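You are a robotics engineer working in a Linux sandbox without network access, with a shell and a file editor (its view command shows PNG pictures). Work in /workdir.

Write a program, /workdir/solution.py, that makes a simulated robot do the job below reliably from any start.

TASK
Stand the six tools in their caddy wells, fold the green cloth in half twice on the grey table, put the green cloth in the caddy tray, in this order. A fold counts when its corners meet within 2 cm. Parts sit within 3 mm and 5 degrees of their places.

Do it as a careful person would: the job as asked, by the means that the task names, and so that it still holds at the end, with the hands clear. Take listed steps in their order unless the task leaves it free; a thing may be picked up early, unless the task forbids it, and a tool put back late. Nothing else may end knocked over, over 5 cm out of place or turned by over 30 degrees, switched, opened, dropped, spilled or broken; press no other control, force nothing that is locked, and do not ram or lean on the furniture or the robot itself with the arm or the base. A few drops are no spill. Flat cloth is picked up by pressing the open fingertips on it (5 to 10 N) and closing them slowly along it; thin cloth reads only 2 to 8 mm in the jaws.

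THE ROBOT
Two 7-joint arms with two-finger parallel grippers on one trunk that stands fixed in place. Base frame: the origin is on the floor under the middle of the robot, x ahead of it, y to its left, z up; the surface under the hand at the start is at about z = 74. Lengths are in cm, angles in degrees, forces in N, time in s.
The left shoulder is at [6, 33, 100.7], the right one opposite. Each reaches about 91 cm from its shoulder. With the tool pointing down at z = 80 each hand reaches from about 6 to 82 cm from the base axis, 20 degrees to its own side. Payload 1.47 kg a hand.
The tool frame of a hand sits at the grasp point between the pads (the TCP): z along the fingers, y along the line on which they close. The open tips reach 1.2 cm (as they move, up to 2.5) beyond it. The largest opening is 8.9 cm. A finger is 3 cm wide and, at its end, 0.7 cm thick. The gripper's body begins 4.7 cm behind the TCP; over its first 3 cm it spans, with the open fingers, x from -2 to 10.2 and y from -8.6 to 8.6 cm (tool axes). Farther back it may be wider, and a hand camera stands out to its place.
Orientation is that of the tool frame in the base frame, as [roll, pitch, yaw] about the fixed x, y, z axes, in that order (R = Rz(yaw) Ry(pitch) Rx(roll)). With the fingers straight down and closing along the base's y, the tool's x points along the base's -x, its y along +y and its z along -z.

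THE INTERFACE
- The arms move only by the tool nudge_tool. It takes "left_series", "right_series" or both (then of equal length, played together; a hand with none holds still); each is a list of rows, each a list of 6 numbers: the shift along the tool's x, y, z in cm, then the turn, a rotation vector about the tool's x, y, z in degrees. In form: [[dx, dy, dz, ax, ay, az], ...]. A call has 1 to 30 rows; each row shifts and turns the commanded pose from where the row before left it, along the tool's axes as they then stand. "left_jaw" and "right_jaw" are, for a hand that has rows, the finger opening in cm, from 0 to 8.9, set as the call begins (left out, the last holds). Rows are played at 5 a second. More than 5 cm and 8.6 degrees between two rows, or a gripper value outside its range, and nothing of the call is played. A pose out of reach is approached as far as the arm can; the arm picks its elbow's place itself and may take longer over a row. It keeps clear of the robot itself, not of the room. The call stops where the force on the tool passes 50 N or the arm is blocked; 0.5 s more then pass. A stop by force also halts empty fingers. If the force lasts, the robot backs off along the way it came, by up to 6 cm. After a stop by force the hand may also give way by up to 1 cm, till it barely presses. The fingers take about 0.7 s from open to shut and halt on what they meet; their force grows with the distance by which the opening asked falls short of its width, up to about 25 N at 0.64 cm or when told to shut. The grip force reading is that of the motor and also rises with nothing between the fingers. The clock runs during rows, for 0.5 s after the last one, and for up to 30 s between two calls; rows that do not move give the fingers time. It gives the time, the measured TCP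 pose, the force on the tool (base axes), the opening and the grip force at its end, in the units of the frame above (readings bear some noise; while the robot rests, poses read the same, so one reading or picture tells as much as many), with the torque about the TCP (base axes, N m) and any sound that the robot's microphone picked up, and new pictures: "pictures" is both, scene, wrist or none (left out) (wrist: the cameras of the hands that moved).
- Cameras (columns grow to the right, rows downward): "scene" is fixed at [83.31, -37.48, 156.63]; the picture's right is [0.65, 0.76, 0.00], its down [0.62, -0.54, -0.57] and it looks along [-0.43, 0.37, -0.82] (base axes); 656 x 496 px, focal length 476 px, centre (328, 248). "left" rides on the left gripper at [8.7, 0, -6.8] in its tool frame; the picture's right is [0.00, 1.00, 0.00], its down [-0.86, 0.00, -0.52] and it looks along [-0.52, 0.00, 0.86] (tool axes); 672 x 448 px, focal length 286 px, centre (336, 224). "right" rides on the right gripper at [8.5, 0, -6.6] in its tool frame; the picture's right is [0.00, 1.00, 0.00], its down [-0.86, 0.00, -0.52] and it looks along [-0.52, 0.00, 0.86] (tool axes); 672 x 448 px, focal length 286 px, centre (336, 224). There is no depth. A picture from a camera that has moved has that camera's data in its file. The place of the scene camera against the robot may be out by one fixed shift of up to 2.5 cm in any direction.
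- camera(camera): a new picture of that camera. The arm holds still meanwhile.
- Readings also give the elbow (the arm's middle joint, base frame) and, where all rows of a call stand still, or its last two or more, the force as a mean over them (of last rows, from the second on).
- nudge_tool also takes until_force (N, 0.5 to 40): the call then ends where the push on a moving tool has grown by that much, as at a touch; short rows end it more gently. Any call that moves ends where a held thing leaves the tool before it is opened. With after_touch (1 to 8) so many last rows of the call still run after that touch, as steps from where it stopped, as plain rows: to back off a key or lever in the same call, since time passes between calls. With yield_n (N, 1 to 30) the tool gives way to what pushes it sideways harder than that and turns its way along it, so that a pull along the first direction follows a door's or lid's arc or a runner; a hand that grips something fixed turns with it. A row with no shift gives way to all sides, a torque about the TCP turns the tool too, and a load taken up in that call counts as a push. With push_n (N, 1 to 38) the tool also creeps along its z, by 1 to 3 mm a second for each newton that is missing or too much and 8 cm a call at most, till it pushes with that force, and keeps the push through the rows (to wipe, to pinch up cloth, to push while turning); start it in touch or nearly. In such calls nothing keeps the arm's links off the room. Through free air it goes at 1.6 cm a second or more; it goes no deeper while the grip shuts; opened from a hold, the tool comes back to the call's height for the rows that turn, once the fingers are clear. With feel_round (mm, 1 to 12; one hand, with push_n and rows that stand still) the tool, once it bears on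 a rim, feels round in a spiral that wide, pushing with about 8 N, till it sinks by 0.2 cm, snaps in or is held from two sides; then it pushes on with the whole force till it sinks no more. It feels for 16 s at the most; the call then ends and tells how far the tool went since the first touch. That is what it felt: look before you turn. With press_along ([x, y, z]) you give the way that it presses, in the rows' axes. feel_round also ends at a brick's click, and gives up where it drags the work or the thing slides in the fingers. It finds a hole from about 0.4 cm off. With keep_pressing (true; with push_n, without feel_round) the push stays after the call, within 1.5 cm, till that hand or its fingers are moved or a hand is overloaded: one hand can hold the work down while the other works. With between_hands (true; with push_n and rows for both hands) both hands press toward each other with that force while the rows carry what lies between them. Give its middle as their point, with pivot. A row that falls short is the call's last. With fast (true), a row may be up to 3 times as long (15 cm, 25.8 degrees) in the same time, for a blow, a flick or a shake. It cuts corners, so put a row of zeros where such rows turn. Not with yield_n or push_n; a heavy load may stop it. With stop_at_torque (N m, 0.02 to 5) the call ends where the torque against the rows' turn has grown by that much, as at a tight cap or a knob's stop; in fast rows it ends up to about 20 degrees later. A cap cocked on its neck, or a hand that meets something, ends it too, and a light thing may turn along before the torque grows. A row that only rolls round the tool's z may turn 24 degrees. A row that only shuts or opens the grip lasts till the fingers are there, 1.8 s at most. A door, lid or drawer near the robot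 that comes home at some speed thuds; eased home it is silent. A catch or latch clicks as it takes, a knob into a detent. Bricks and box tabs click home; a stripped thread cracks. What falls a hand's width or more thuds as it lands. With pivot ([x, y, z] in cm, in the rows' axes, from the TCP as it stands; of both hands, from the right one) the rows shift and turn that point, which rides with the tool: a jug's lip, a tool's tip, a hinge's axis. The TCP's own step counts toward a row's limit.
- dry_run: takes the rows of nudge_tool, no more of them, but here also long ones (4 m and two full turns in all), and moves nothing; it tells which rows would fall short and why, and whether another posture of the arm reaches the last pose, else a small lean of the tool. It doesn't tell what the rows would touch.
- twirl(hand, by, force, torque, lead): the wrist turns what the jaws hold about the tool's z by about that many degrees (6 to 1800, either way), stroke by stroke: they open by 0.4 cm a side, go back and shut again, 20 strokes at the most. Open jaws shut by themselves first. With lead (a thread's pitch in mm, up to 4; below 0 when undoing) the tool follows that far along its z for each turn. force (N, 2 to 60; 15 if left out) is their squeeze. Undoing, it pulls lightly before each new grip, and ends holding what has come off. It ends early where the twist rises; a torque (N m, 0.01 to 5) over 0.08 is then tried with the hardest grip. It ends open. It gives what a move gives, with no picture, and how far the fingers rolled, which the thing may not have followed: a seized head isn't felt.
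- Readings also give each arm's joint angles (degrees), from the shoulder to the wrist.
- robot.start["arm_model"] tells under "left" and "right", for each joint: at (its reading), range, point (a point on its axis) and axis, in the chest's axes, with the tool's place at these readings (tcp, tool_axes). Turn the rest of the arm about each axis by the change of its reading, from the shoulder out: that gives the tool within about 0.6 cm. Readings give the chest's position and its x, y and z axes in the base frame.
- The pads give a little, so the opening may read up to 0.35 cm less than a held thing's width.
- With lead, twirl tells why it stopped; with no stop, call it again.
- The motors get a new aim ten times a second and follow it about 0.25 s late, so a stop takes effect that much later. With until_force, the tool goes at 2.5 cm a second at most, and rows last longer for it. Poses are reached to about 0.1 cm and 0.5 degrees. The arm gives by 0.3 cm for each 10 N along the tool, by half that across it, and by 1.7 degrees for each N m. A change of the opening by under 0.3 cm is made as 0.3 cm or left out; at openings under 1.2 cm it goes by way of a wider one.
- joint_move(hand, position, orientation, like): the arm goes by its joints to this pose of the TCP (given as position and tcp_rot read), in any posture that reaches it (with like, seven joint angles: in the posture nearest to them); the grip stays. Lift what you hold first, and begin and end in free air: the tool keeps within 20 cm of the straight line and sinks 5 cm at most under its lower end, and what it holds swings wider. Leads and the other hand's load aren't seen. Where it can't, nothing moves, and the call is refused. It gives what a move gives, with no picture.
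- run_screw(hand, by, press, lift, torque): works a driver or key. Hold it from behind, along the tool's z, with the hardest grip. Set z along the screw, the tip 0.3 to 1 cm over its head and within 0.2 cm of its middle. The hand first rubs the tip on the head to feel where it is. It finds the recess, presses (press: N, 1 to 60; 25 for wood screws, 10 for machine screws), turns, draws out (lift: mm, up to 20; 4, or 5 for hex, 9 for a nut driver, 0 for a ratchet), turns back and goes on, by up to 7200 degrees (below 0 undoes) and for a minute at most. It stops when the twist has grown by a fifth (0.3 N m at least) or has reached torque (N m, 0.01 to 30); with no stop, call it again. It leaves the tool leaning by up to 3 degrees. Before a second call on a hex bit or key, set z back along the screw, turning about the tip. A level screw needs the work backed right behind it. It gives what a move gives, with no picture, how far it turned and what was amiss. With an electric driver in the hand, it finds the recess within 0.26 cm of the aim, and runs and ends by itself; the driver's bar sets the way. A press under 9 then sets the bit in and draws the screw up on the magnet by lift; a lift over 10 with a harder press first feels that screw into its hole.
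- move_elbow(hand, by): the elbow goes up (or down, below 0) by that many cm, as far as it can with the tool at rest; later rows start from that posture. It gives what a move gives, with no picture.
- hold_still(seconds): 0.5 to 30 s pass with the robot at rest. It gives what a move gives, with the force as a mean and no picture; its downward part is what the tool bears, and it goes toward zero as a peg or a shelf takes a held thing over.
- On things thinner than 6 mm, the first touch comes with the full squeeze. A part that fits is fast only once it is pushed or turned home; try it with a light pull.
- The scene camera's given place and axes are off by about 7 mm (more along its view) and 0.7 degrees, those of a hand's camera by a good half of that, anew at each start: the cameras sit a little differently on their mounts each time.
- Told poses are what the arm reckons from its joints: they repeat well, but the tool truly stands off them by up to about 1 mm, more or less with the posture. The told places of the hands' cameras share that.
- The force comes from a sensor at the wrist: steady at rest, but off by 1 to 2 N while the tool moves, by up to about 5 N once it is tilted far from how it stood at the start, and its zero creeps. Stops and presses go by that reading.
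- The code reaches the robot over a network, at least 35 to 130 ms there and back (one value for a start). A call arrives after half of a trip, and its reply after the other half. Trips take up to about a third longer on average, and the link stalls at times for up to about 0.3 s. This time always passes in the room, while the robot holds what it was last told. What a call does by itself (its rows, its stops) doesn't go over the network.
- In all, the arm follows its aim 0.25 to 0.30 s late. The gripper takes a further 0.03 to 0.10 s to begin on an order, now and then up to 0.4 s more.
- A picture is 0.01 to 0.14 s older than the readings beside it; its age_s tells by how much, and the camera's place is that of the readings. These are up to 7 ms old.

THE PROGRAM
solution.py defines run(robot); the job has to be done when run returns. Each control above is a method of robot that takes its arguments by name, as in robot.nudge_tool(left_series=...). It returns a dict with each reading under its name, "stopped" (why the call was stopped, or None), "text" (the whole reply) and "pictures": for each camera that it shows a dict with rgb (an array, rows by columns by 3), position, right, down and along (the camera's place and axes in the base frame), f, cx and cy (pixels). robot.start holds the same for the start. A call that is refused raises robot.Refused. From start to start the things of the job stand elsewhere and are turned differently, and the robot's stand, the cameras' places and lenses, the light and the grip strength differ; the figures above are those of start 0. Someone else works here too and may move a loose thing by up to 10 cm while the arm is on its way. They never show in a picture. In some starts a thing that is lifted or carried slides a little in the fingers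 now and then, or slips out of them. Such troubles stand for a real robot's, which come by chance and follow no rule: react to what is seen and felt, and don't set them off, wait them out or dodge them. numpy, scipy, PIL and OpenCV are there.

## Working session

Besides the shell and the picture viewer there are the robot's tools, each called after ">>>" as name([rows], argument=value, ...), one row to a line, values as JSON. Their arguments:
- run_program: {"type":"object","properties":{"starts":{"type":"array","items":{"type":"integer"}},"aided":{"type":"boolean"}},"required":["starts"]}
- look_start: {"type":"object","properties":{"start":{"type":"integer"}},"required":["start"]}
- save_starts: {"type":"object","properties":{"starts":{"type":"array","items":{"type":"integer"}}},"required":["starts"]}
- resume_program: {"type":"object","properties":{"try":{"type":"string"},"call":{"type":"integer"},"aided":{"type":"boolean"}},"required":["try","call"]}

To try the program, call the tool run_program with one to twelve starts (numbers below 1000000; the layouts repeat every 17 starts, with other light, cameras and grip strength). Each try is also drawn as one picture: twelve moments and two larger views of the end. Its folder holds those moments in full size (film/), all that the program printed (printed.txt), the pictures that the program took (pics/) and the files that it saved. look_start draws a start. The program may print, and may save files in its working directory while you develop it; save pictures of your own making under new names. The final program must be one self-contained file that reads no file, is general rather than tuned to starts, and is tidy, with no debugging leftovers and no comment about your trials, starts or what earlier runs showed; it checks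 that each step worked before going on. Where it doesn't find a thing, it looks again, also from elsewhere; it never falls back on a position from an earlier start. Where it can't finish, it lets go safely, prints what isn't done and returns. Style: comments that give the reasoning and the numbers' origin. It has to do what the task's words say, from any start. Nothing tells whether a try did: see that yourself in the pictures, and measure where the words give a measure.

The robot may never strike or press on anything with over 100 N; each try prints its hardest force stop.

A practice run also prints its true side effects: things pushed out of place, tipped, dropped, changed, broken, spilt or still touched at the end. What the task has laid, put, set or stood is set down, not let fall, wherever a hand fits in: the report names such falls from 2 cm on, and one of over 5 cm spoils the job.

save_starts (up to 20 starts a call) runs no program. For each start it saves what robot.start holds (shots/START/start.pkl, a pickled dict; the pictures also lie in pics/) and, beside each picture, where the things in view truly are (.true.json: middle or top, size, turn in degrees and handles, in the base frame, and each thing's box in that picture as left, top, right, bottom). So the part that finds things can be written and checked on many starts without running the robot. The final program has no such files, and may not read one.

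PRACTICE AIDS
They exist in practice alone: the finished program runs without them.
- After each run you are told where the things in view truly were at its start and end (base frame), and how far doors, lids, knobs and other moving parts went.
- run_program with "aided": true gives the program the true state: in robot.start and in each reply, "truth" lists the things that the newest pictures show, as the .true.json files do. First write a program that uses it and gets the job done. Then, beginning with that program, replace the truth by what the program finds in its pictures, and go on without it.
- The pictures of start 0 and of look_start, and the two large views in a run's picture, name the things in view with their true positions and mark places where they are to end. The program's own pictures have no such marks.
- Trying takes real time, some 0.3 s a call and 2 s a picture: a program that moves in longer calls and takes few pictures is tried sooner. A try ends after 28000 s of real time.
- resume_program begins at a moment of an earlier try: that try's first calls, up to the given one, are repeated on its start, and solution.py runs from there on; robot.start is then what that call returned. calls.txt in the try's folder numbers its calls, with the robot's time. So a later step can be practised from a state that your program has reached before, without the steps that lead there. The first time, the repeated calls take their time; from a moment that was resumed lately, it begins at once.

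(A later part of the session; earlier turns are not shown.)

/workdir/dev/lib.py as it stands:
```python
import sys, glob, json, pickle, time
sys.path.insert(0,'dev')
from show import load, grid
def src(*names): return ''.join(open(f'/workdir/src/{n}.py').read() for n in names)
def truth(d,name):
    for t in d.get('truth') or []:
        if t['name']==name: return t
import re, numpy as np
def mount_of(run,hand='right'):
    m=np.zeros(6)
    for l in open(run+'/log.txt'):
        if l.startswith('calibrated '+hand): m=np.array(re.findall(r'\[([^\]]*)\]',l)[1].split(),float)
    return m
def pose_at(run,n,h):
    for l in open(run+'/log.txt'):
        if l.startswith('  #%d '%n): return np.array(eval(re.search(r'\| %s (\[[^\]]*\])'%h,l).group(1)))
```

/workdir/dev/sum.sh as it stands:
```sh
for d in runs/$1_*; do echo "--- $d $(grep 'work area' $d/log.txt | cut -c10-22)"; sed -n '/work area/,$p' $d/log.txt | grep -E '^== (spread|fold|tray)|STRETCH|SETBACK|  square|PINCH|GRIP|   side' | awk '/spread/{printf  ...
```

>>> run_program(starts=[0,1,2,4,6,9,11,13], aided=true)

```text
start 0: the program ran to its end; ended at 745 s after 263 calls; force stops 0; side effects: none; picture: runs/014_start0/film.png
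truly, at the start (base frame, cm): putty pot middle [41.5, 10.2, 76.9], turned -91.0 degrees; lens fluid bottle middle [42.1, 17.2, 77.4], turned -91.0 degrees; air blower middle [32.6, 14.3, 79.8], turned -91.0 degrees; red lens brush middle [32.2, 20.8, 78.8], turned -91.0 degrees; screen spray middle [33.0, 7.6, 79.5], turned -91.0 degrees; swab tube middle [41.2, 22.5, 78.5], turned -91.0 degrees; green cloth middle [52.0, -23.1, 75.6], its own corners [[56.9, -13.6, 74.1], [49.6, -18.9, 74.1], [45.6, -36.6, 74.1], [61.5, -19.9, 74.1]], 27% lying open; grey table top [63.5, -37.2, 74.0], turned -90.0 degrees; caddy tray top [37.4, 14.8, 74.4], turned -91.0 degrees; cleaning caddy middle [42.4, 14.7, 75.2], turned -91.0 degrees; thumb nut middle [51.3, 44.2, 83.6], turned -90.0 degrees; scrap tray middle [53.5, 35.5, 75.2], turned -90.0 degrees; battery cell middle [51.3, 47.1, 78.1], turned -90.0 degrees; contact lid middle [51.3, 50.5, 82.2], turned -90.0 degrees; cell frame middle [51.3, 50.5, 81.0], turned -90.0 degrees; scorched cell middle [51.3, 49.4, 78.1], turned -90.0 degrees
truly, at the end (base frame, cm): putty pot middle [54.5, 8.5, 76.9], turned -91.0 degrees; lens fluid bottle middle [49.6, 21.0, 77.4], turned -121.0 degrees; air blower middle [54.7, 15.0, 79.8], turned -91.0 degrees; red lens brush middle [49.5, 15.0, 78.8], turned -90.0 degrees; screen spray middle [54.7, 20.9, 79.5], turned -91.0 degrees; swab tube middle [49.5, 8.6, 78.5], turned -91.0 degrees; green cloth middle [41.7, -27.2, 74.3], its own corners [[56.8, -43.4, 74.4], [26.9, -39.4, 74.6], [26.2, -12.8, 74.2], [55.2, -12.4, 75.5]], 92% lying open; grey table top [63.5, -37.2, 74.0], turned -90.0 degrees; caddy tray top [37.4, 14.8, 74.4], turned -91.0 degrees; cleaning caddy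 middle [42.4, 14.7, 75.2], turned -91.0 degrees
[]
END the cloth won't lie as it should

start 1: the program ran to its end; ended at 451 s after 170 calls; force stops 0; side effects: none; picture: runs/014_start1/film.png
truly, at the start (base frame, cm): putty pot middle [45.2, 3.5, 76.9], turned 52.0 degrees; lens fluid bottle middle [40.5, -1.7, 77.4], turned 52.0 degrees; air blower middle [49.8, -5.2, 79.8], turned 52.0 degrees; red lens brush middle [46.2, -10.6, 78.8], turned 52.0 degrees; screen spray middle [53.5, 0.4, 79.5], turned 52.0 degrees; swab tube middle [38.0, -6.5, 78.5], turned 52.0 degrees; green cloth middle [36.2, -38.8, 76.1], its own corners [[42.7, -30.0, 74.1], [33.1, -36.1, 74.1], [27.5, -49.4, 74.1], [42.8, -38.8, 74.2]], 19% lying open; grey table top [58.5, -47.2, 74.0], turned -90.0 degrees; caddy tray top [45.7, -2.7, 74.4], turned 52.0 degrees; cleaning caddy middle [41.8, 0.4, 75.2], turned 52.0 degrees; thumb nut middle [46.3, 34.2, 83.6], turned -90.0 degrees; scrap tray middle [48.5, 25.5, 75.2], turned -90.0 degrees; battery cell middle [46.3, 37.1, 78.1], turned -90.0 degrees; contact lid middle [46.3, 40.5, 82.2], turned -90.0 degrees; cell frame middle [46.3, 40.5, 81.0], turned -90.0 degrees; powerpack base middle [46.3, 40.5, 79.0], turned -90.0 degrees
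truly, at the end (base frame, cm): putty pot middle [35.9, 12.7, 76.9], turned 53.0 degrees; lens fluid bottle middle [32.2, -0.2, 77.4], turned 82.0 degrees; air blower middle [31.9, 7.6, 79.8], turned 52.0 degrees; red lens brush middle [35.8, 4.6, 78.8], turned 52.0 degrees; screen spray middle [28.3, 2.9, 79.5], turned 52.0 degrees; swab tube middle [39.7, 9.6, 78.5], turned 52.0 degrees; green cloth middle [45.8, -1.4, 75.3], its own corners [[45.6, -12.3, 74.5], [45.5, -12.2, 75.4], [45.8, -12.9, 75.6], [47.0, -4.6, 74.5]], 26% lying open; grey table top [58.5, -47.2, 74.0], turned -90.0 degrees; caddy tray top [45.7, -2.6, 74.4], turned 52.0 degrees; thumb nut middle [46.3, 46.8, 83.6], turned -90.0 degrees; contact lid middle [46.3, 40.5, 82.2], turned -90.0 degrees; thumb nut middle [46.3, 34.2, 83.6], turned -90.0 degrees; cell frame middle [46.3, 40.5, 81.0], turned -90.0 degrees; battery cell middle [46.3, 37.1, 78.1], turned -90.0 degrees; new cell middle [46.3, 55.5, 77.7], turned -90.0 degrees; powerpack base middle [46.3, 40.5, 79.0], turned -90.0 degrees
[]

start 2: the program ran to its end; ended at 738 s after 262 calls; force stops 0; side effects: none; picture: runs/014_start2/film.png
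truly, at the start (base frame, cm): putty pot middle [38.2, 14.7, 76.9], turned 87.0 degrees; lens fluid bottle middle [37.2, 7.7, 77.4], turned 87.0 degrees; air blower middle [46.9, 10.1, 79.8], turned 87.0 degrees; red lens brush middle [47.0, 3.6, 78.8], turned 87.0 degrees; screen spray middle [46.8, 16.8, 79.5], turned 87.0 degrees; swab tube middle [37.9, 2.4, 78.5], turned 87.0 degrees; green cloth middle [44.5, -22.7, 75.7], its own corners [[51.0, -13.9, 74.2], [42.4, -20.2, 74.1], [34.7, -29.7, 74.1], [54.2, -20.1, 74.1]], 25% lying open; grey table top [58.5, -42.2, 74.0], turned -90.0 degrees; caddy tray top [42.1, 9.9, 74.4], turned 87.0 degrees; cleaning caddy middle [37.1, 10.2, 75.2], turned 87.0 degrees; thumb nut middle [46.3, 39.2, 83.6], turned -90.0 degrees; scrap tray middle [48.5, 30.5, 75.2], turned -90.0 degrees; contact lid middle [46.3, 45.5, 82.2], turned -90.0 degrees; battery cell middle [46.3, 42.1, 78.1], turned -90.0 degrees; cell frame middle [46.3, 45.5, 81.0], turned -90.0 degrees
truly, at the end (base frame, cm): putty pot middle [25.2, 16.9, 76.9], turned 87.0 degrees; lens fluid bottle middle [29.5, 4.2, 77.4], turned 41.0 degrees; air blower middle [24.7, 10.6, 79.8], turned 87.0 degrees; red lens brush middle [29.7, 10.3, 78.8], turned 86.0 degrees; screen spray middle [24.5, 4.6, 79.5], turned 81.0 degrees; swab tube middle [30.2, 16.6, 78.5], turned 86.0 degrees; green cloth middle [38.4, -27.3, 74.4], its own corners [[23.9, -11.8, 74.1], [25.9, -40.1, 74.1], [48.1, -43.9, 74.1], [49.7, -12.5, 74.2]], 82% lying open; grey table top [58.5, -42.2, 74.0], turned -90.0 degrees; caddy tray top [42.0, 9.9, 74.4], turned 87.0 degrees; cleaning caddy middle [37.0, 10.2, 75.2], turned 87.0 degrees
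[]
END the cloth won't lie as it should

start 4: the program ran to its end; ended at 629 s after 234 calls; force stops 0; side effects: none; picture: runs/014_start4/film.png
truly, at the start (base frame, cm): putty pot middle [38.0, -3.3, 76.9], turned -171.0 degrees; lens fluid bottle middle [45.0, -2.7, 77.4], turned -171.0 degrees; air blower middle [40.5, 6.2, 79.8], turned -171.0 degrees; red lens brush middle [46.9, 7.7, 78.8], turned -171.0 degrees; screen spray middle [34.0, 4.7, 79.5], turned -171.0 degrees; swab tube middle [50.1, -0.9, 78.5], turned -171.0 degrees; green cloth middle [44.2, -34.0, 75.8], its own corners [[51.1, -27.5, 74.1], [42.3, -30.9, 74.1], [36.5, -44.6, 74.1], [52.9, -31.3, 74.1]], 21% lying open; grey table top [63.5, -52.2, 74.0], turned -90.0 degrees; caddy tray top [41.8, 1.6, 74.4], turned -171.0 degrees; cleaning caddy middle [42.6, -3.4, 75.2], turned -171.0 degrees; thumb nut middle [51.3, 29.2, 83.6], turned -90.0 degrees; scrap tray middle [53.5, 20.5, 75.2], turned -90.0 degrees; battery cell middle [51.3, 32.1, 78.1], turned -90.0 degrees; contact lid middle [51.3, 35.5, 82.2], turned -90.0 degrees; cell frame middle [51.3, 35.5, 81.0], turned -90.0 degrees; scorched cell middle [51.3, 34.4, 78.1], turned -90.0 degrees
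truly, at the end (base frame, cm): putty pot middle [38.5, -16.2, 76.9], turned -171.0 degrees; lens fluid bottle middle [49.8, -9.4, 77.4], turned -133.0 degrees; air blower middle [44.7, -15.3, 79.8], turned -171.0 degrees; red lens brush middle [43.9, -10.3, 78.8], turned -171.0 degrees; screen spray middle [50.7, -14.3, 79.5], turned -170.0 degrees; swab tube middle [37.6, -11.3, 78.5], turned -171.0 degrees; green cloth middle [33.4, -56.1, 75.6], its own corners [[39.5, -54.5, 74.7], [39.7, -58.0, 76.5], [34.6, -63.7, 74.1], [40.0, -40.4, 74.5]], 25% lying open; grey table top [63.5, -52.2, 74.0], turned -90.0 degrees; caddy tray top [41.7, 1.6, 74.4], turned -171.0 degrees; thumb nut middle [51.3, 29.2, 83.6], turned -90.0 degrees; contact lid middle [51.3, 35.5, 82.2], turned -90.0 degrees; scrap tray middle [53.5, 20.5, 75.2], turned -90.0 degrees; cell frame middle [51.3, 35.5, 81.0], turned -90.0 degrees; cleaning caddy middle [42.5, -3.3, 75.2], turned -171.0 degrees; thumb nut middle [51.3, 41.8, 83.6], turned -90.0 degrees; powerpack base middle [51.3, 35.5, 79.0], turned -90.0 degrees
[]
END the cloth won't lie as it should

start 6: the program ran to its end; ended at 418 s after 154 calls; force stops 0; side effects: none; picture: runs/014_start6/film.png
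truly, at the start (base frame, cm): putty pot middle [44.4, 12.8, 76.9], turned 122.0 degrees; lens fluid bottle middle [47.6, 6.6, 77.4], turned 122.0 degrees; air blower middle [54.1, 14.2, 79.8], turned 122.0 degrees; red lens brush middle [58.0, 8.9, 78.8], turned 122.0 degrees; screen spray middle [50.2, 19.6, 79.5], turned 122.0 degrees; swab tube middle [51.3, 2.6, 78.5], turned 122.0 degrees; green cloth middle [44.3, -29.9, 75.6], its own corners [[51.2, -20.2, 74.1], [43.2, -25.9, 74.1], [33.8, -39.2, 74.1], [49.8, -34.7, 74.1]], 24% lying open; grey table top [63.5, -42.2, 74.0], turned -90.0 degrees; caddy tray top [50.3, 11.2, 74.4], turned 122.0 degrees; cleaning caddy middle [46.1, 8.6, 75.2], turned 122.0 degrees; thumb nut middle [51.3, 39.2, 83.6], turned -90.0 degrees; scrap tray middle [53.5, 30.5, 75.2], turned -90.0 degrees; battery cell middle [51.3, 42.1, 78.1], turned -90.0 degrees; contact lid middle [51.3, 45.5, 82.2], turned -90.0 degrees; cell frame middle [51.3, 45.5, 81.0], turned -90.0 degrees; scorched cell middle [51.3, 44.4, 78.1], turned -90.0 degrees
truly, at the end (base frame, cm): putty pot middle [32.7, 7.2, 76.9], turned 122.0 degrees; lens fluid bottle middle [43.4, -0.7, 77.4], turned 159.0 degrees; air blower middle [36.0, 1.7, 79.8], turned 122.0 degrees; red lens brush middle [40.3, 4.5, 78.8], turned 122.0 degrees; screen spray middle [39.2, -3.3, 79.5], turned 122.0 degrees; swab tube middle [36.9, 9.8, 78.5], turned 122.0 degrees; green cloth middle [43.4, -32.6, 74.9], its own corners [[53.2, -27.8, 74.1], [46.8, -29.5, 74.3], [42.2, -35.1, 74.1], [40.3, -19.1, 74.1]], 33% lying open; grey table top [63.5, -42.2, 74.0], turned -90.0 degrees; caddy tray top [50.4, 11.2, 74.4], turned 122.0 degrees; cleaning caddy middle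 [46.2, 8.6, 75.2], turned 122.0 degrees; scrap tray middle [53.5, 30.5, 75.2], turned -90.0 degrees
[]
END bad fold

start 9: the program ran to its end; ended at 657 s after 231 calls; force stops 0; side effects: none; picture: runs/014_start9/film.png
truly, at the start (base frame, cm): putty pot middle [38.2, 2.9, 76.9], turned 152.0 degrees; lens fluid bottle middle [44.2, -0.8, 77.4], turned 152.0 degrees; air blower middle [46.0, 9.0, 79.8], turned 152.0 degrees; red lens brush middle [52.0, 6.5, 78.8], turned 152.0 degrees; screen spray middle [39.8, 11.7, 79.5], turned 152.0 degrees; swab tube middle [49.4, -2.3, 78.5], turned 152.0 degrees; green cloth middle [42.0, -30.6, 75.6], its own corners [[47.5, -22.4, 74.1], [38.0, -27.1, 74.1], [32.3, -38.1, 74.1], [48.2, -32.2, 74.5]], 23% lying open; grey table top [58.5, -47.2, 74.0], turned -90.0 degrees; caddy tray top [44.2, 4.6, 74.4], turned 152.0 degrees; cleaning caddy middle [41.9, 0.1, 75.2], turned 152.0 degrees; thumb nut middle [46.3, 34.2, 83.6], turned -90.0 degrees; scrap tray middle [48.5, 25.5, 75.2], turned -90.0 degrees; battery cell middle [46.3, 37.1, 78.1], turned -90.0 degrees; contact lid middle [46.3, 40.5, 82.2], turned -90.0 degrees; cell frame middle [46.3, 40.5, 81.0], turned -90.0 degrees; powerpack base middle [46.3, 40.5, 79.0], turned -90.0 degrees
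truly, at the end (base frame, cm): putty pot middle [31.0, -7.9, 76.9], turned 153.0 degrees; lens fluid bottle middle [44.2, -9.2, 77.4], turned -170.0 degrees; air blower middle [36.6, -10.8, 79.8], turned 130.0 degrees; red lens brush middle [38.9, -6.4, 78.8], turned 153.0 degrees; screen spray middle [41.8, -13.6, 79.5], turned 153.0 degrees; swab tube middle [33.2, -3.5, 78.5], turned 152.0 degrees; green cloth middle [56.9, -42.5, 74.7], its own corners [[40.2, -41.2, 74.1], [56.0, -57.0, 74.1], [50.3, -44.3, 75.2], [60.4, -21.8, 74.1]], 53% lying open; grey table top [58.5, -47.2, 74.0], turned -90.0 degrees; cleaning caddy middle [41.9, 0.1, 75.2], turned 152.0 degrees
[]
END the cloth won't lie as it should

start 11: the program ran to its end; ended at 442 s after 161 calls; force stops 0; side effects: none; picture: runs/014_start11/film.png
truly, at the start (base frame, cm): putty pot middle [41.2, 14.5, 76.9], turned 105.0 degrees; lens fluid bottle middle [42.5, 7.6, 77.4], turned 105.0 degrees; air blower middle [50.9, 12.9, 79.8], turned 105.0 degrees; red lens brush middle [53.0, 6.8, 78.8], turned 105.0 degrees; screen spray middle [48.7, 19.3, 79.5], turned 105.0 degrees; swab tube middle [44.8, 2.7, 78.5], turned 105.0 degrees; green cloth middle [42.4, -24.7, 75.7], its own corners [[51.2, -17.4, 74.2], [42.1, -21.3, 74.1], [31.2, -32.2, 74.1], [48.6, -29.1, 74.1]], 20% lying open; grey table top [58.5, -42.2, 74.0], turned -90.0 degrees; caddy tray top [46.4, 11.2, 74.4], turned 105.0 degrees; cleaning caddy middle [41.6, 10.0, 75.2], turned 105.0 degrees; thumb nut middle [46.3, 39.2, 83.6], turned -90.0 degrees; scrap tray middle [48.5, 30.5, 75.2], turned -90.0 degrees; contact lid middle [46.3, 45.5, 82.2], turned -90.0 degrees; battery cell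 middle [46.3, 42.1, 78.1], turned -90.0 degrees; cell frame middle [46.3, 45.5, 81.0], turned -90.0 degrees; scorched cell middle [46.3, 44.4, 78.1], turned -90.0 degrees
truly, at the end (base frame, cm): putty pot middle [28.2, 12.7, 76.9], turned 105.0 degrees; lens fluid bottle middle [36.3, 1.9, 77.4], turned 134.0 degrees; air blower middle [29.8, 6.5, 79.8], turned 105.0 degrees; red lens brush middle [34.7, 7.7, 78.8], turned 97.0 degrees; screen spray middle [31.3, 0.7, 79.5], turned 109.0 degrees; swab tube middle [33.1, 13.9, 78.5], turned 105.0 degrees; green cloth middle [40.7, -32.9, 75.2], its own corners [[49.9, -27.8, 74.1], [40.7, -23.5, 74.2], [44.6, -31.5, 74.1], [47.3, -27.6, 74.4]], 29% lying open; grey table top [58.5, -42.2, 74.0], turned -90.0 degrees; caddy tray top [46.4, 11.2, 74.4], turned 105.0 degrees; cleaning caddy middle [41.6, 10.0, 75.2], turned 105.0 degrees; scrap tray middle [48.5, 30.5, 75.2], turned -90.0 degrees
[]
END bad fold

start 13: the program ran to its end; ended at 439 s after 177 calls; force stops 0; side effects: none; picture: runs/014_start13/film.png
truly, at the start (base frame, cm): putty pot middle [37.7, 6.9, 76.9], turned 159.0 degrees; lens fluid bottle middle [44.1, 3.9, 77.4], turned 159.0 degrees; air blower middle [44.8, 13.8, 79.8], turned 159.0 degrees; red lens brush middle [51.0, 11.9, 78.8], turned 159.0 degrees; screen spray middle [38.3, 15.8, 79.5], turned 159.0 degrees; swab tube middle [49.4, 2.9, 78.5], turned 159.0 degrees; green cloth middle [34.7, -22.5, 75.9], its own corners [[43.0, -15.4, 74.5], [32.5, -19.7, 74.1], [26.1, -32.0, 74.1], [43.0, -21.2, 74.1]], 23% lying open; grey table top [58.5, -42.2, 74.0], turned -90.0 degrees; caddy tray top [43.5, 9.2, 74.4], turned 159.0 degrees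; cleaning caddy middle [41.6, 4.5, 75.2], turned 159.0 degrees; thumb nut middle [46.3, 39.2, 83.6], turned -90.0 degrees; scrap tray middle [48.5, 30.5, 75.2], turned -90.0 degrees; contact lid middle [46.3, 45.5, 82.2], turned -90.0 degrees; cell frame middle [46.3, 45.5, 81.0], turned -90.0 degrees; powerpack base middle [46.3, 45.5, 79.0], turned -90.0 degrees
truly, at the end (base frame, cm): putty pot middle [31.7, -4.6, 76.9], turned 159.0 degrees; lens fluid bottle middle [45.0, -4.4, 77.4], turned -164.0 degrees; air blower middle [37.6, -6.9, 79.8], turned 136.0 degrees; red lens brush middle [39.4, -2.2, 78.8], turned 159.0 degrees; screen spray middle [43.1, -9.2, 79.5], turned 161.0 degrees; swab tube middle [33.5, 0.1, 78.5], turned 158.0 degrees; green cloth middle [44.3, 8.4, 74.9], its own corners [[40.4, 18.0, 75.1], [40.4, 18.2, 74.7], [39.2, 18.8, 74.6], [41.4, 17.4, 75.7]], 26% lying open; grey table top [58.5, -42.2, 74.0], turned -90.0 degrees; caddy tray top [43.5, 9.2, 74.4], turned 159.0 degrees; thumb nut middle [46.3, 39.2, 83.6], turned -90.0 degrees; contact lid middle [46.3, 45.5, 82.2], turned -90.0 degrees; cell frame middle [46.3, 45.5, 81.0], turned -90.0 degrees; cleaning caddy middle [41.7, 4.6, 75.2], turned 159.0 degrees; powerpack base middle [46.3, 45.5, 79.0], turned -90.0 degrees; scrap tray middle [48.5, 30.5, 75.2], turned -90.0 degrees
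[]
```

```bash
cd /workdir && bash dev/sum.sh 014; cat dev/top.py dev/corners.py
```

```text
--- runs/014_start0  28.5 -14
 a259#84 lA3.3/68°L0 rC2.7/73°L0 [3.5/6N 0.59 0.24] (41 w1) 
 a555#99 lA2.8/58°L0 rC4.6/73°L0 [3.5/6N 0.24 0.32] (39 w1) 
 a491#113 lA3.1/59°L0 rC4.4/68°L0 [3.5/6N 0.32 0.32] (39 w1) 
 a496#127 lA2.8/56°L0 rD2.6/0°L0 [3.5/6N 0.27 0.12] [4.2/10N 0.48 ] (25 w1) 
 a472#147 lA4.9/61°L12 rD2.6/33°L0 [3.5/6N 0.77 0.68] (26 w1) 
 a667#161 lD4.2/40°L0 rC2.8/74°L0 [3.5/6N 0.41 0.24] (19 w1) 
 a642#175 lA3.4/42°L0 rB2.6/79°L0 [3.5/6N 0.95 0.27] (24 w1) 
 a624#189 lD1.8/32°L0 rC2.6/76°L0 [3.5/6N 0.36 0.27] (19 w1) 
 a595#203 lA3.2/17°L0 rB2.7/74°L0 [3.5/6N 0.27 0.24] (19 w1) 
 a643#217 lD4.7/4°L0 rB2.9/57°L0 [3.5/6N 0.24 0.12] [4.2/10N 0.53 ] (31 w1) 
 a448#237 lD2.8/67°L0 rA2.5/61°L0 [3.5/6N 0.8 0.24] (26 w1) 
 a827#251 lC2.8/63°L0 rB1.5/50°L0 [3.5/6N 0.27 0.44] (25 w-1) 
--- runs/014_start1  26 -23.35946
 a186#82 lA2.7/27°L8 rC3.6/26°L0 [3.5/6N 0.11 0.65] [4.2/10N 0.47 ] (22 w1) 
 a823#102 lA2.9/65°L0 rB3.0/68°L0 [3.5/6N 0.29 0.61] (26 w-1) 
 a914#116 
  square [-90. 31.85 30.04 1.91] in [[-0.1,0.1,0.1],[2.2,-0.2,0.0],[-1.0,0.6,0.0],[2.6,1.0,0.3]] short2.42] lD2.0/55°L12 rC3.2/68°L0 [3.5/6N 0.43 0.29] (24 w1) 
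 a944#130 
  square [-90.5 31.13 31.09 2.08] in [[-0.3,0.3,0.3],[0.9,1.9,0.0],[0.0,-0.8,0.0],[1.6,2.5,0.9]] short1.34] short] [3/6N 0.29 0.29] 
 == fold1 499 [16.01 31.7 0.6 ] MEET [1.8,2.1,29.1,30.4,30.7,32.0] [-29.81 -23.43] 143 [4.5/6N 0.65 ] 
 == fold2 258 [16.34 16.39 0.92] MEET [1.7,1.9,2.5,2.7,3.5,4.3] [-34.73 -27.54] 155 [4/6N 0.4 ] 
 == fold2 264 [16.69 16.14 0.67] MEET [0.8,0.9,1.3,7.8,7.8,8.5] [ 0.52 -4.23] 170 
--- runs/014_start11  26 -14
 a192#85 lA3.2/63°L0 rC3.9/25°L0 [3.5/6N 0.72 0.49] (31 w1) 
 a542#99 SB:the left arm doesn't get there 
 a537#102 lB3.0/62°L0 rC2.4/88°L0 [3.5/6N 0.49 0.23] (26 w-1) 
 a849#116 lA3.0/70°L0 rD2.8/73°L0 [3.5/6N 0.3 0.15] (25 w1) 
 a919#130 
  square [-87.5 31.52 30.13 2.5 ] in [[-0.3,0.1,0.0],[-0.2,0.1,0.2],[-0.3,0.6,0.7],[2.2,0.1,0.0]] short0.84] short1.15] [3/6N 0.27 0.27] 
 == fold1 496 [15.86 31.79 0.65] MEET [0.8,0.9,30.6,31.3,31.4,32.1] [-37.04 8.91] 143 [3/15N 0.3 ] [4.5/15N 0.87 ] 
 == fold2 285 [19.3 17.68 3.59] MEET [2.6,4.8,6.5,7.8,8.9,10.2] [-42.36 11.13] 161 
--- runs/014_start13  26 -20.10691
 a233#84 lA4.5/49°L0 rC3.0/61°L0 [3.5/6N 0.0 0.2] [4.2/10N 0.65 ] (29 w1) 
 a841#104 lA2.8/67°L0 rB2.9/70°L0 [3.5/6N 0.24 0.24] (26 w-1) 
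 a956#118 
  square [-91.5 31.48 30.98 0.87] in [[0.9,-0.5,1.0],[-0.0,-0.3,0.1],[-0.9,-0.2,0.0],[0.0,0.4,0.0]] short1.12] short-0.03] [3/6N 0.27 0.27] 
 == fold1 504 [16.11 31.73 0.44] MEET [0.6,0.7,30.9,31.3,31.5,31.9] [-14.53 36.07] 131 [4.5/6N 0.71 ] 
 == fold2 256 [16.19 16.05 0.36] MEET [0.8,0.8,0.9,1.1,1.4,1.5] [-17.12 41.97] 143 [4/6N 0.31 ] [5/10N 0.31 ] SB:the fingers missed the cloth 
 == fold2 248 [15.89 16. 0.58] MEET [0.8,0.9,0.9,1.3,1.4,1.6] [-16.84 40.91] 158 [4/6N 0.31 ] [5/10N 0.41 ] 
 == fold2 261 [16.63 16.09 0.61] MEET [0.4,1.3,1.3,1.5,1.6,2.8] [-0.55 -4.63] 177 
--- runs/014_start2  26 -14
 a238#83 lA3.2/66°L0 rC3.0/69°L0 [3.5/6N 0.31 0.29] (34 w1) 
 a364#98 lA4.2/25°L0 rB2.7/60°L0 [3.5/6N 0.36 0.23] (24 w1) 
 a556#112 lA3.0/87°L0 rC2.9/63°L0 [3.5/6N 0.47 0.29] (38 w1) 
 a466#126 lA4.4/68°L0 rB2.5/84°L0 [3.5/6N 0.31 0.0] [4.2/10N 0.23 ] (24 w1) 
 a752#146 lD1.6/76°L0 rC1.6/59°L0 [3.5/6N 0.21 0.29] (26 w1) 
 a792#160 lA3.3/67°L0 rB2.7/53°L0 [3.5/6N 0.23 0.23] (26 w-1) 
 a916#174 
  square [-91.5 31.6 29.87 1.12] in [[-0.2,-0.6,0.2],[1.1,3.4,0.4],[-0.5,0.8,0.3],[-0.4,0.7,0.6]] lD2.6/63°L0 rC3.0/65°L0 [3.5/6N 0.29 0.52] (26 w1) 
 a862#188 lA3.0/61°L0 rB1.6/64°L0 [3.5/6N 0.23 0.23] (26 w-1) 
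 a797#202 lD2.4/76°L0 rC2.0/9°L0 [3.5/6N 0.0 0.23] [4.2/10N 0.29 ] (27 w1) 
 a822#222 lA3.2/61°L0 rB2.8/58°L0 [3.5/6N 0.23 0.23] (26 w-1) 
 a833#236 lD2.1/79°L0 rC1.9/8°L0 [3.5/6N 0.29 0.47] (26 w1) 
 a827#250 lA3.1/60°L0 rB2.9/62°L0 [3.5/6N 0.23 0.23] (26 w-1) 
--- runs/014_start4  28.5 -26.688
 a205#85 lB3.7/24°L0 rC3.4/29°L0 [3.5/6N 0.23 0.21] (24 w1) 
 a757#99 rB3.0/86°L0 [3.5/6N 0.0 ] [4.2/10N 0.21 ] 
 a402#116 lD1.6/44°L8 rB5.9/22°L0 [3.5/6N 0.48 0.32] (30 w1) 
 a528#130 [3.5/6N 0.23 ] 
 a329#141 rD3.5/59°L0 [3.5/6N 0.21 ] 
 a313#152 lB3.7/90°L18 rD3.1/79°L0 [3.5/6N 0.23 0.76] (29 w1) 
 a493#166 rC4.1/80°L0 [3.5/6N 0.4 ] 
 a289#177 rD5.0/23°L0 [3.5/6N 0.63 ] 
 a209#188 rD4.5/24°L0 [3.5/6N 0.36 ] 
 a344#199 lB4.2/70°L8 rD5.6/52°L0 [3.5/6N 0.21 0.53] (32 w1) 
 a305#213 rA3.5/37°L0 [3.5/6N 0.23 ] 
 a232#224 rD2.9/24°L0 [3.5/6N 0.27 ] 
--- runs/014_start6  28.5 -14.700
 a228#84 lA3.1/67°L0 rC2.9/65°L0 [3.5/6N 0.32 0.4] (36 w1) 
 a411#101 lB1.6/47°L6 rC3.8/65°L0 [3.5/6N 0.25 0.36] (22 w1) 
 a637#115 lA3.3/45°L0 rB2.1/44°L0 [3.5/6N 0.25 0.72] (25 w1) 
 a937#129 
  square [-88. 31.12 30.72 0.95] in [[0.5,-0.4,0.0],[1.6,1.1,0.7],[-0.9,0.1,0.2],[1.2,1.1,1.6]] short0.51] short0.55] [3/6N 0.29 0.29] 
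 == fold1 493 [15.92 31.83 1.35] MEET [1.2,2.7,28.9,30.1,31.3,32.5] [-30.88 21.43] 142 [3/15N 0.43 ] 
 == fold2 324 [21.25 18.74 4.34] MEET [6.6,7.2,12.3,13.2,15.6,16.1] [-32.93 23.67] 154 
--- runs/014_start9  26 -24.88493
 a223#82 lA3.2/66°L0 rC2.9/64°L0 [3.5/6N 0.73 0.28] (27 w1) 
 a540#96 rC3.3/63°L0 [3.5/6N 0.28 ] 
 a434#108 lA2.8/67°L0 [3.5/6N 0.25 0.81] (35 w1) SB:the cloth slipped out 
 a208#123 rA0.9/63°L0 [3.5/6N 0.28 ] 
 a244#134 lC3.9/87°L24 rA3.4/75°L0 [3.5/6N 0.25 0.31] (38 w1) 
 a394#149 lC4.9/55°L0 rB3.0/71°L0 [3.5/6N 0.31 0.17] (24 w1) SB:the cloth slipped out 
 a178#164 rD4.4/6°L0 [3.5/6N 0.73 ] 
 a311#175 rB5.2/18°L0 [3.5/6N 0.28 ] 
 a190#186 rA3.0/62°L0 [3.5/6N 0.39 ] 
 a183#197 rB3.4/79°L0 [3.5/6N 1.01 ] 
 a210#208 rB8.0/60°L0 [3.5/6N 0.64 ] 
 a446#219 lD4.3/72°L14 rB1.0/16°L0 [3.5/6N 0.2 0.56] (30 w1) 
"""top.py cols run:calls[:cams] ... : cloth as seen from above, true corners in red, found corners with doubt"""
from lib import *
exec(src('motion','view','caddy','cloth_see'))
np.set_printoptions(precision=1,suppress=True,linewidth=200)
def top(d,c,label,half=25,px=6.4):
    v=View(d['pictures'][c]); o=Outline(v,TABLE+0.1); t=truth(d,'green cloth')
    mid=(o.points.min(0)+o.points.max(0))/2 if o.area else np.array([45,-35])
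    st=np.arange(-half,half,1/px); G=np.stack(np.meshgrid(mid[0]-st,mid[1]-st,indexing='ij'),-1)
    im=np.clip(sample(v.rgb,v.pixels(on_level(G,TABLE+.1)))*170,0,255).astype(np.uint8)[...,::-1].copy()
    to=lambda p:(int((mid[1]-p[1]+half)*px),int((mid[0]-p[0]+half)*px))
    if t:
        for k,p in enumerate(t['own_corners']): cv2.circle(im,to(v.on_plane(v.pixels(p),TABLE+.1)),3,(0,0,255),-1 if p[2]<74.25 else 1); cv2.putText(im,'ABCD'[k],np.add(to(p),(-12,-3)),0,0.4,(0,0,200),1)
    for k in o.corners:
        if k.doubt<3: cv2.putText(im,'%.1f'%k.doubt,np.add(to(k.point),(3,10)),0,0.4,(160,0,0),1)
    cv2.putText(im,label+' a%d'%o.area,(3,13),0,0.45,(0,0,0),1); return im
if __name__=='__main__':
    ims=[]
    for a in sys.argv[2:]:
        parts=a.split(':')+['','']
        for run in sorted(glob.glob('runs/'+parts[0])):
            if parts[1] in ('','=='):
                sel=[int(l.split()[-1]) for l in open(run+'/log.txt') if l.startswith('== ') and l.split()[-1].isdigit()]
                if not parts[1]: sel=[int(f[-7:-4]) for f in sorted(glob.glob(run+'/r[0-9]*.pkl'))]
            else:
                sel=[n for t in parts[1].split(',') for n in range(int(t.partition('-')[0]),int(t.partition('-')[2] or t)+1)]
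            for n in sel:
                if not glob.glob(f'{run}/r{n:03d}.pkl'): continue
                d=load(f'{run}/r{n:03d}.pkl')
                for c in d['pictures']:
                    if c[0] in (parts[2] or 'lr'): ims.append(top(d,c,run[14:]+' #%d%s'%(n,c[0])))
    grid(ims,int(sys.argv[1]),1,'viz/a.png'); print(len(ims))
"""corners.py cols run:calls ... : zoom on the four true corners in each picture"""
from lib import *
exec(src('motion','view'))
ims=[]
for a in sys.argv[2:]:
    r,calls=a.split(':')
    for run in sorted(glob.glob('runs/'+r)):
        for n in calls.split(','):
            d=load(f'{run}/r{int(n):03d}.pkl'); t=truth(d,'green cloth')
            for c,p in d['pictures'].items():
                v=View(p)
                for k,q in enumerate(t['own_corners']):
                    px=v.pixels(np.array(q))
                    if not v.inside(px,10): continue
                    half=5; st=np.arange(-half,half,1/20); G=np.stack(np.meshgrid(q[0]-st,q[1]-st,indexing='ij'),-1)
                    im=np.clip(sample(v.rgb,v.pixels(on_level(G,TABLE+.1)))*190,0,255).astype(np.uint8)[...,::-1].copy()
                    g=v.on_plane(px,TABLE+.1); cv2.circle(im,(int((q[1]-g[1]+half)*20),int((q[0]-g[0]+half)*20)),2,(0,0,255),-1)
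                    cv2.putText(im,f'{run[14:]}#{n}{c[0]} {"ABCD"[k]} {q[2]}',(3,13),0,0.45,(0,0,0),1); ims.append(im)
grid(ims,int(sys.argv[1]),1,'viz/a.png'); print(len(ims))
```

```bash
cd /workdir && python3 dev/top.py 6 '014_start0:==' '014_start2:==' && cp viz/a.png viz/b.png && python3 dev/top.py 6 '014_start4:==' '014_start9:=='
```

```text
24
24
```

View /workdir/viz/b.png

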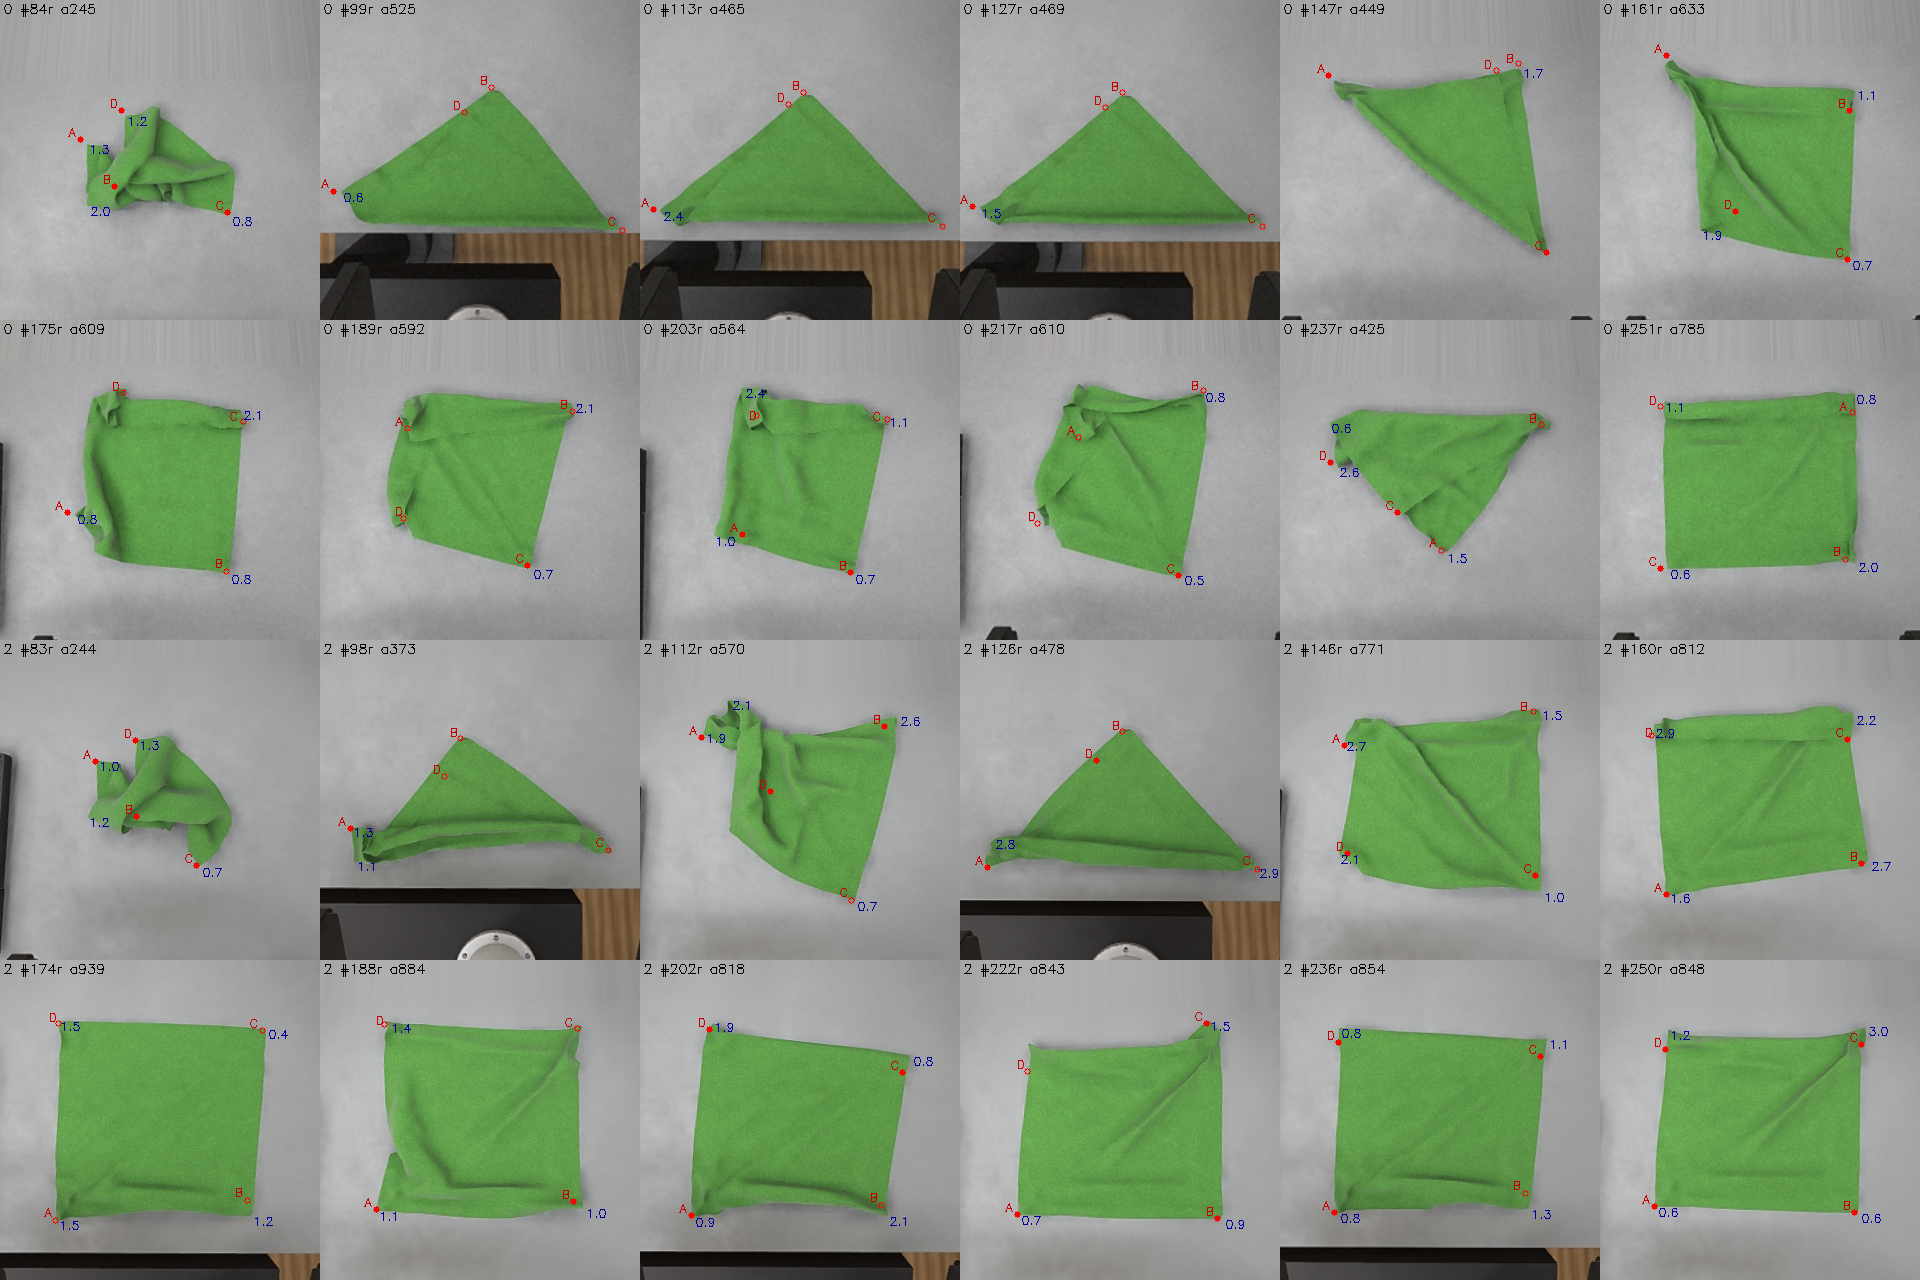

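View /workdir/viz/a.png

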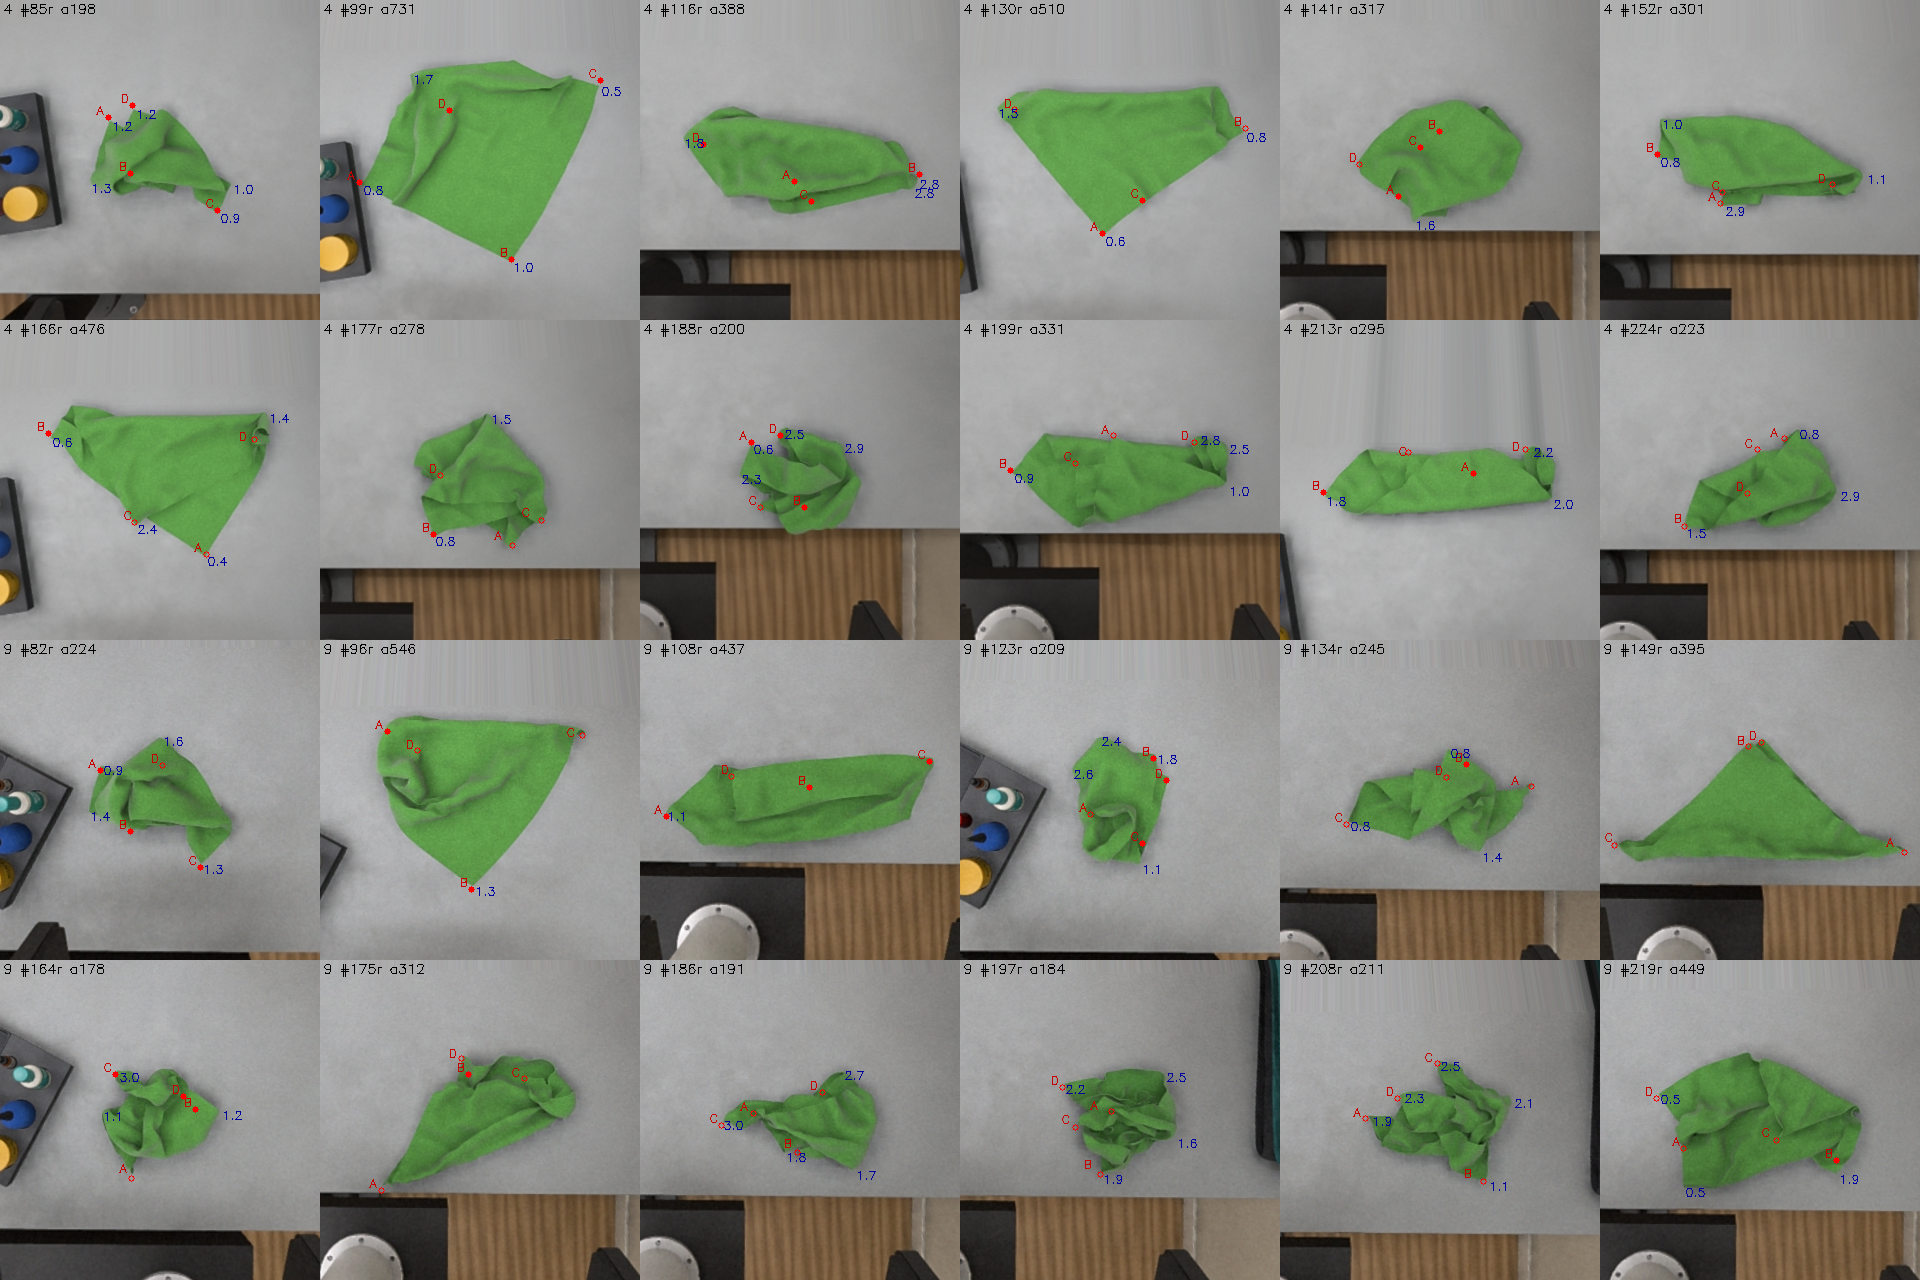

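```bash
cd /workdir && python3 - <<'E'
import subprocess
E
sed -i 's/def top(d,c,label,half=25,px=6.4):/import os\nHALF=float(os.environ.get("HALF",25))\ndef top(d,c,label,half=HALF,px=160\/HALF*float(os.environ.get("Z",1))):/' dev/top.py && HALF=20 python3 dev/top.py 6 '014_start1:130-170:r' '014_start13:118-177:r' '014_start11:130-161:r' '014_start6:129-154:r'; sed -n '/== fold1/,$p' runs/014_start11/log.txt | cut -c1-220
```

```text
33
== fold1 496 [15.86 31.79  0.65] MEET [0.8, 0.9, 30.6, 31.3, 31.4, 32.1] [-37.04   8.91] 143
  #144 nudge w853 t400.7 right_jaw=3.0  | r [41.71, -28.29, 85.01, -181.0, -0.1, -0.2] 8 F[-0.1, 0.0, -0.9] g2.96 0.0 j7 35.1
      cloth [[49.1, -12.0, 74.2], [49.4, -12.7, 74.1], [49.1, -44.1, 74.1], [49.4, -43.3, 74.5]] 0.49 75.4
  same right 1.0
  PINCH r D 16.9 closing off diag 28 lean 0
  #145 nudge w858 t405.6 until_force=4 right_jaw=3.0  | r [41.81, -28.16, 76.44, -181.0, -0.1, -0.2] 6 F[0.0, -0.2, -0.7] g2.96 0.1 j7 32.8
  #146 nudge w863 t407.6 until_force=3 TOUCH | r [41.79, -28.13, 74.22, -181.1, 0.2, 0.2] 7 F[0.1, 0.0, 1.2] g2.96 0.2 j7 35.6
  #147 nudge w866 t408.6 push_n=15  | r [41.87, -28.11, 74.16, -181.1, 0.2, -0.0] 2 F[-3.9, -1.7, 18.1] g3.04 2.1 j7 36.1
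  #148 nudge w889 t414.1 push_n=15 right_jaw=0.0  | r [42.12, -28.07, 74.17, -180.9, 0.4, 0.19] 1 F[-0.3, 0.0, 14.7] g0.3 8.1 j7 36.1
  GRIP 3 15 0.3
  #149 nudge w904 t419.7 push_n=15 right_jaw=3.0  | r [42.08, -28.07, 74.09, -180.8, 0.3, 0.2] 1 F[0.4, -0.5, 11.5] g3.12 0.9 j7 36.1
  #150 nudge w908 t421.2   | r [41.75, -28.13, 74.97, -180.9, -0.09, 0.5] 2 F[-0.1, -0.3, -0.7] g3.04 0.0 j7 33.6
  #151 nudge w909 t422.4 until_force=4 right_jaw=4.5  | r [41.79, -28.23, 76.64, -180.9, 0.1, -0.2] 2 F[0.0, -0.4, -0.5] g4.52 0.0 j7 32.1
  #152 nudge w913 t424.5 until_force=3 TOUCH | r [41.83, -28.29, 74.06, -180.9, -0.0, -0.2] 7 F[0.1, -0.6, 1.2] g4.56 0.1 j7 35.5
  #153 nudge w918 t425.5 push_n=15  | r [41.99, -28.15, 73.95, -180.9, 0.09, -0.4] 2 F[-4.2, -1.3, 20.9] g4.75 5.5 j7 36.4
  #154 nudge w925 t427.3 push_n=15 right_jaw=0.0  | r [42.14, -28.02, 74.18, -181.2, 0.4, -0.01] 1 F[0.6, 1.7, 14.7] g0.87 27.3 j7 36.1
  GRIP 4.5 15 0.87
  #155 nudge w929 t428.3   | r [41.71, -28.23, 74.94, -181.1, -0.2, -0.1] 2 F[0.1, 0.1, -0.2] g0.8 25.4 j7 33.6
  #156 nudge w938 t430.9   | r [41.75, -28.24, 91.5, -181.0, 0.2, -0.0] 10 F[0.2, -0.7, -1.1] g0.8 25.0 j7 34.3
  #157 nudge w946 t432.9   | r [41.95, -18.68, 91.53, -181.0, 0.2, -0.0] 7 F[-0.1, -0.8, -1.0] g0.8 25.1 j7 41.2
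  #158 nudge w957 t436.6   | r [41.46, -41.24, 74.8, -181.14, 0.19, 20.0] 16 F[-0.8, -0.4, -0.5] g0.8 24.7 j7 1.8
  #159 nudge w961 t438.0 right_jaw=1.5  | r [41.47, -41.24, 74.81, -181.14, 0.19, 20.0] 1 F[-0.6, -0.7, -0.7] g1.48 0.1 j7 1.9
  #160 nudge w965 t439.7   | r [41.4, -44.99, 78.75, -181.12, 0.29, 20.0] 5 F[-0.5, -0.1, -0.6] g1.48 0.0 j7 -2.8
  #161 nudge w967 t442.1 right_jaw=8.9  | r [35.69, -34.23, 97.99, -180.02, 17.8, -0.1] 9 F[1.1, -0.9, -0.7] g8.89 0.1 j7 24.0
      cloth [[49.9, -27.8, 74.1], [40.7, -23.5, 74.2], [44.6, -31.5, 74.1], [47.3, -27.6, 74.4]] 0.29 77.3
== fold2 285 [19.3  17.68  3.59] MEET [2.6, 4.8, 6.5, 7.8, 8.9, 10.2] [-42.36  11.13] 161
```

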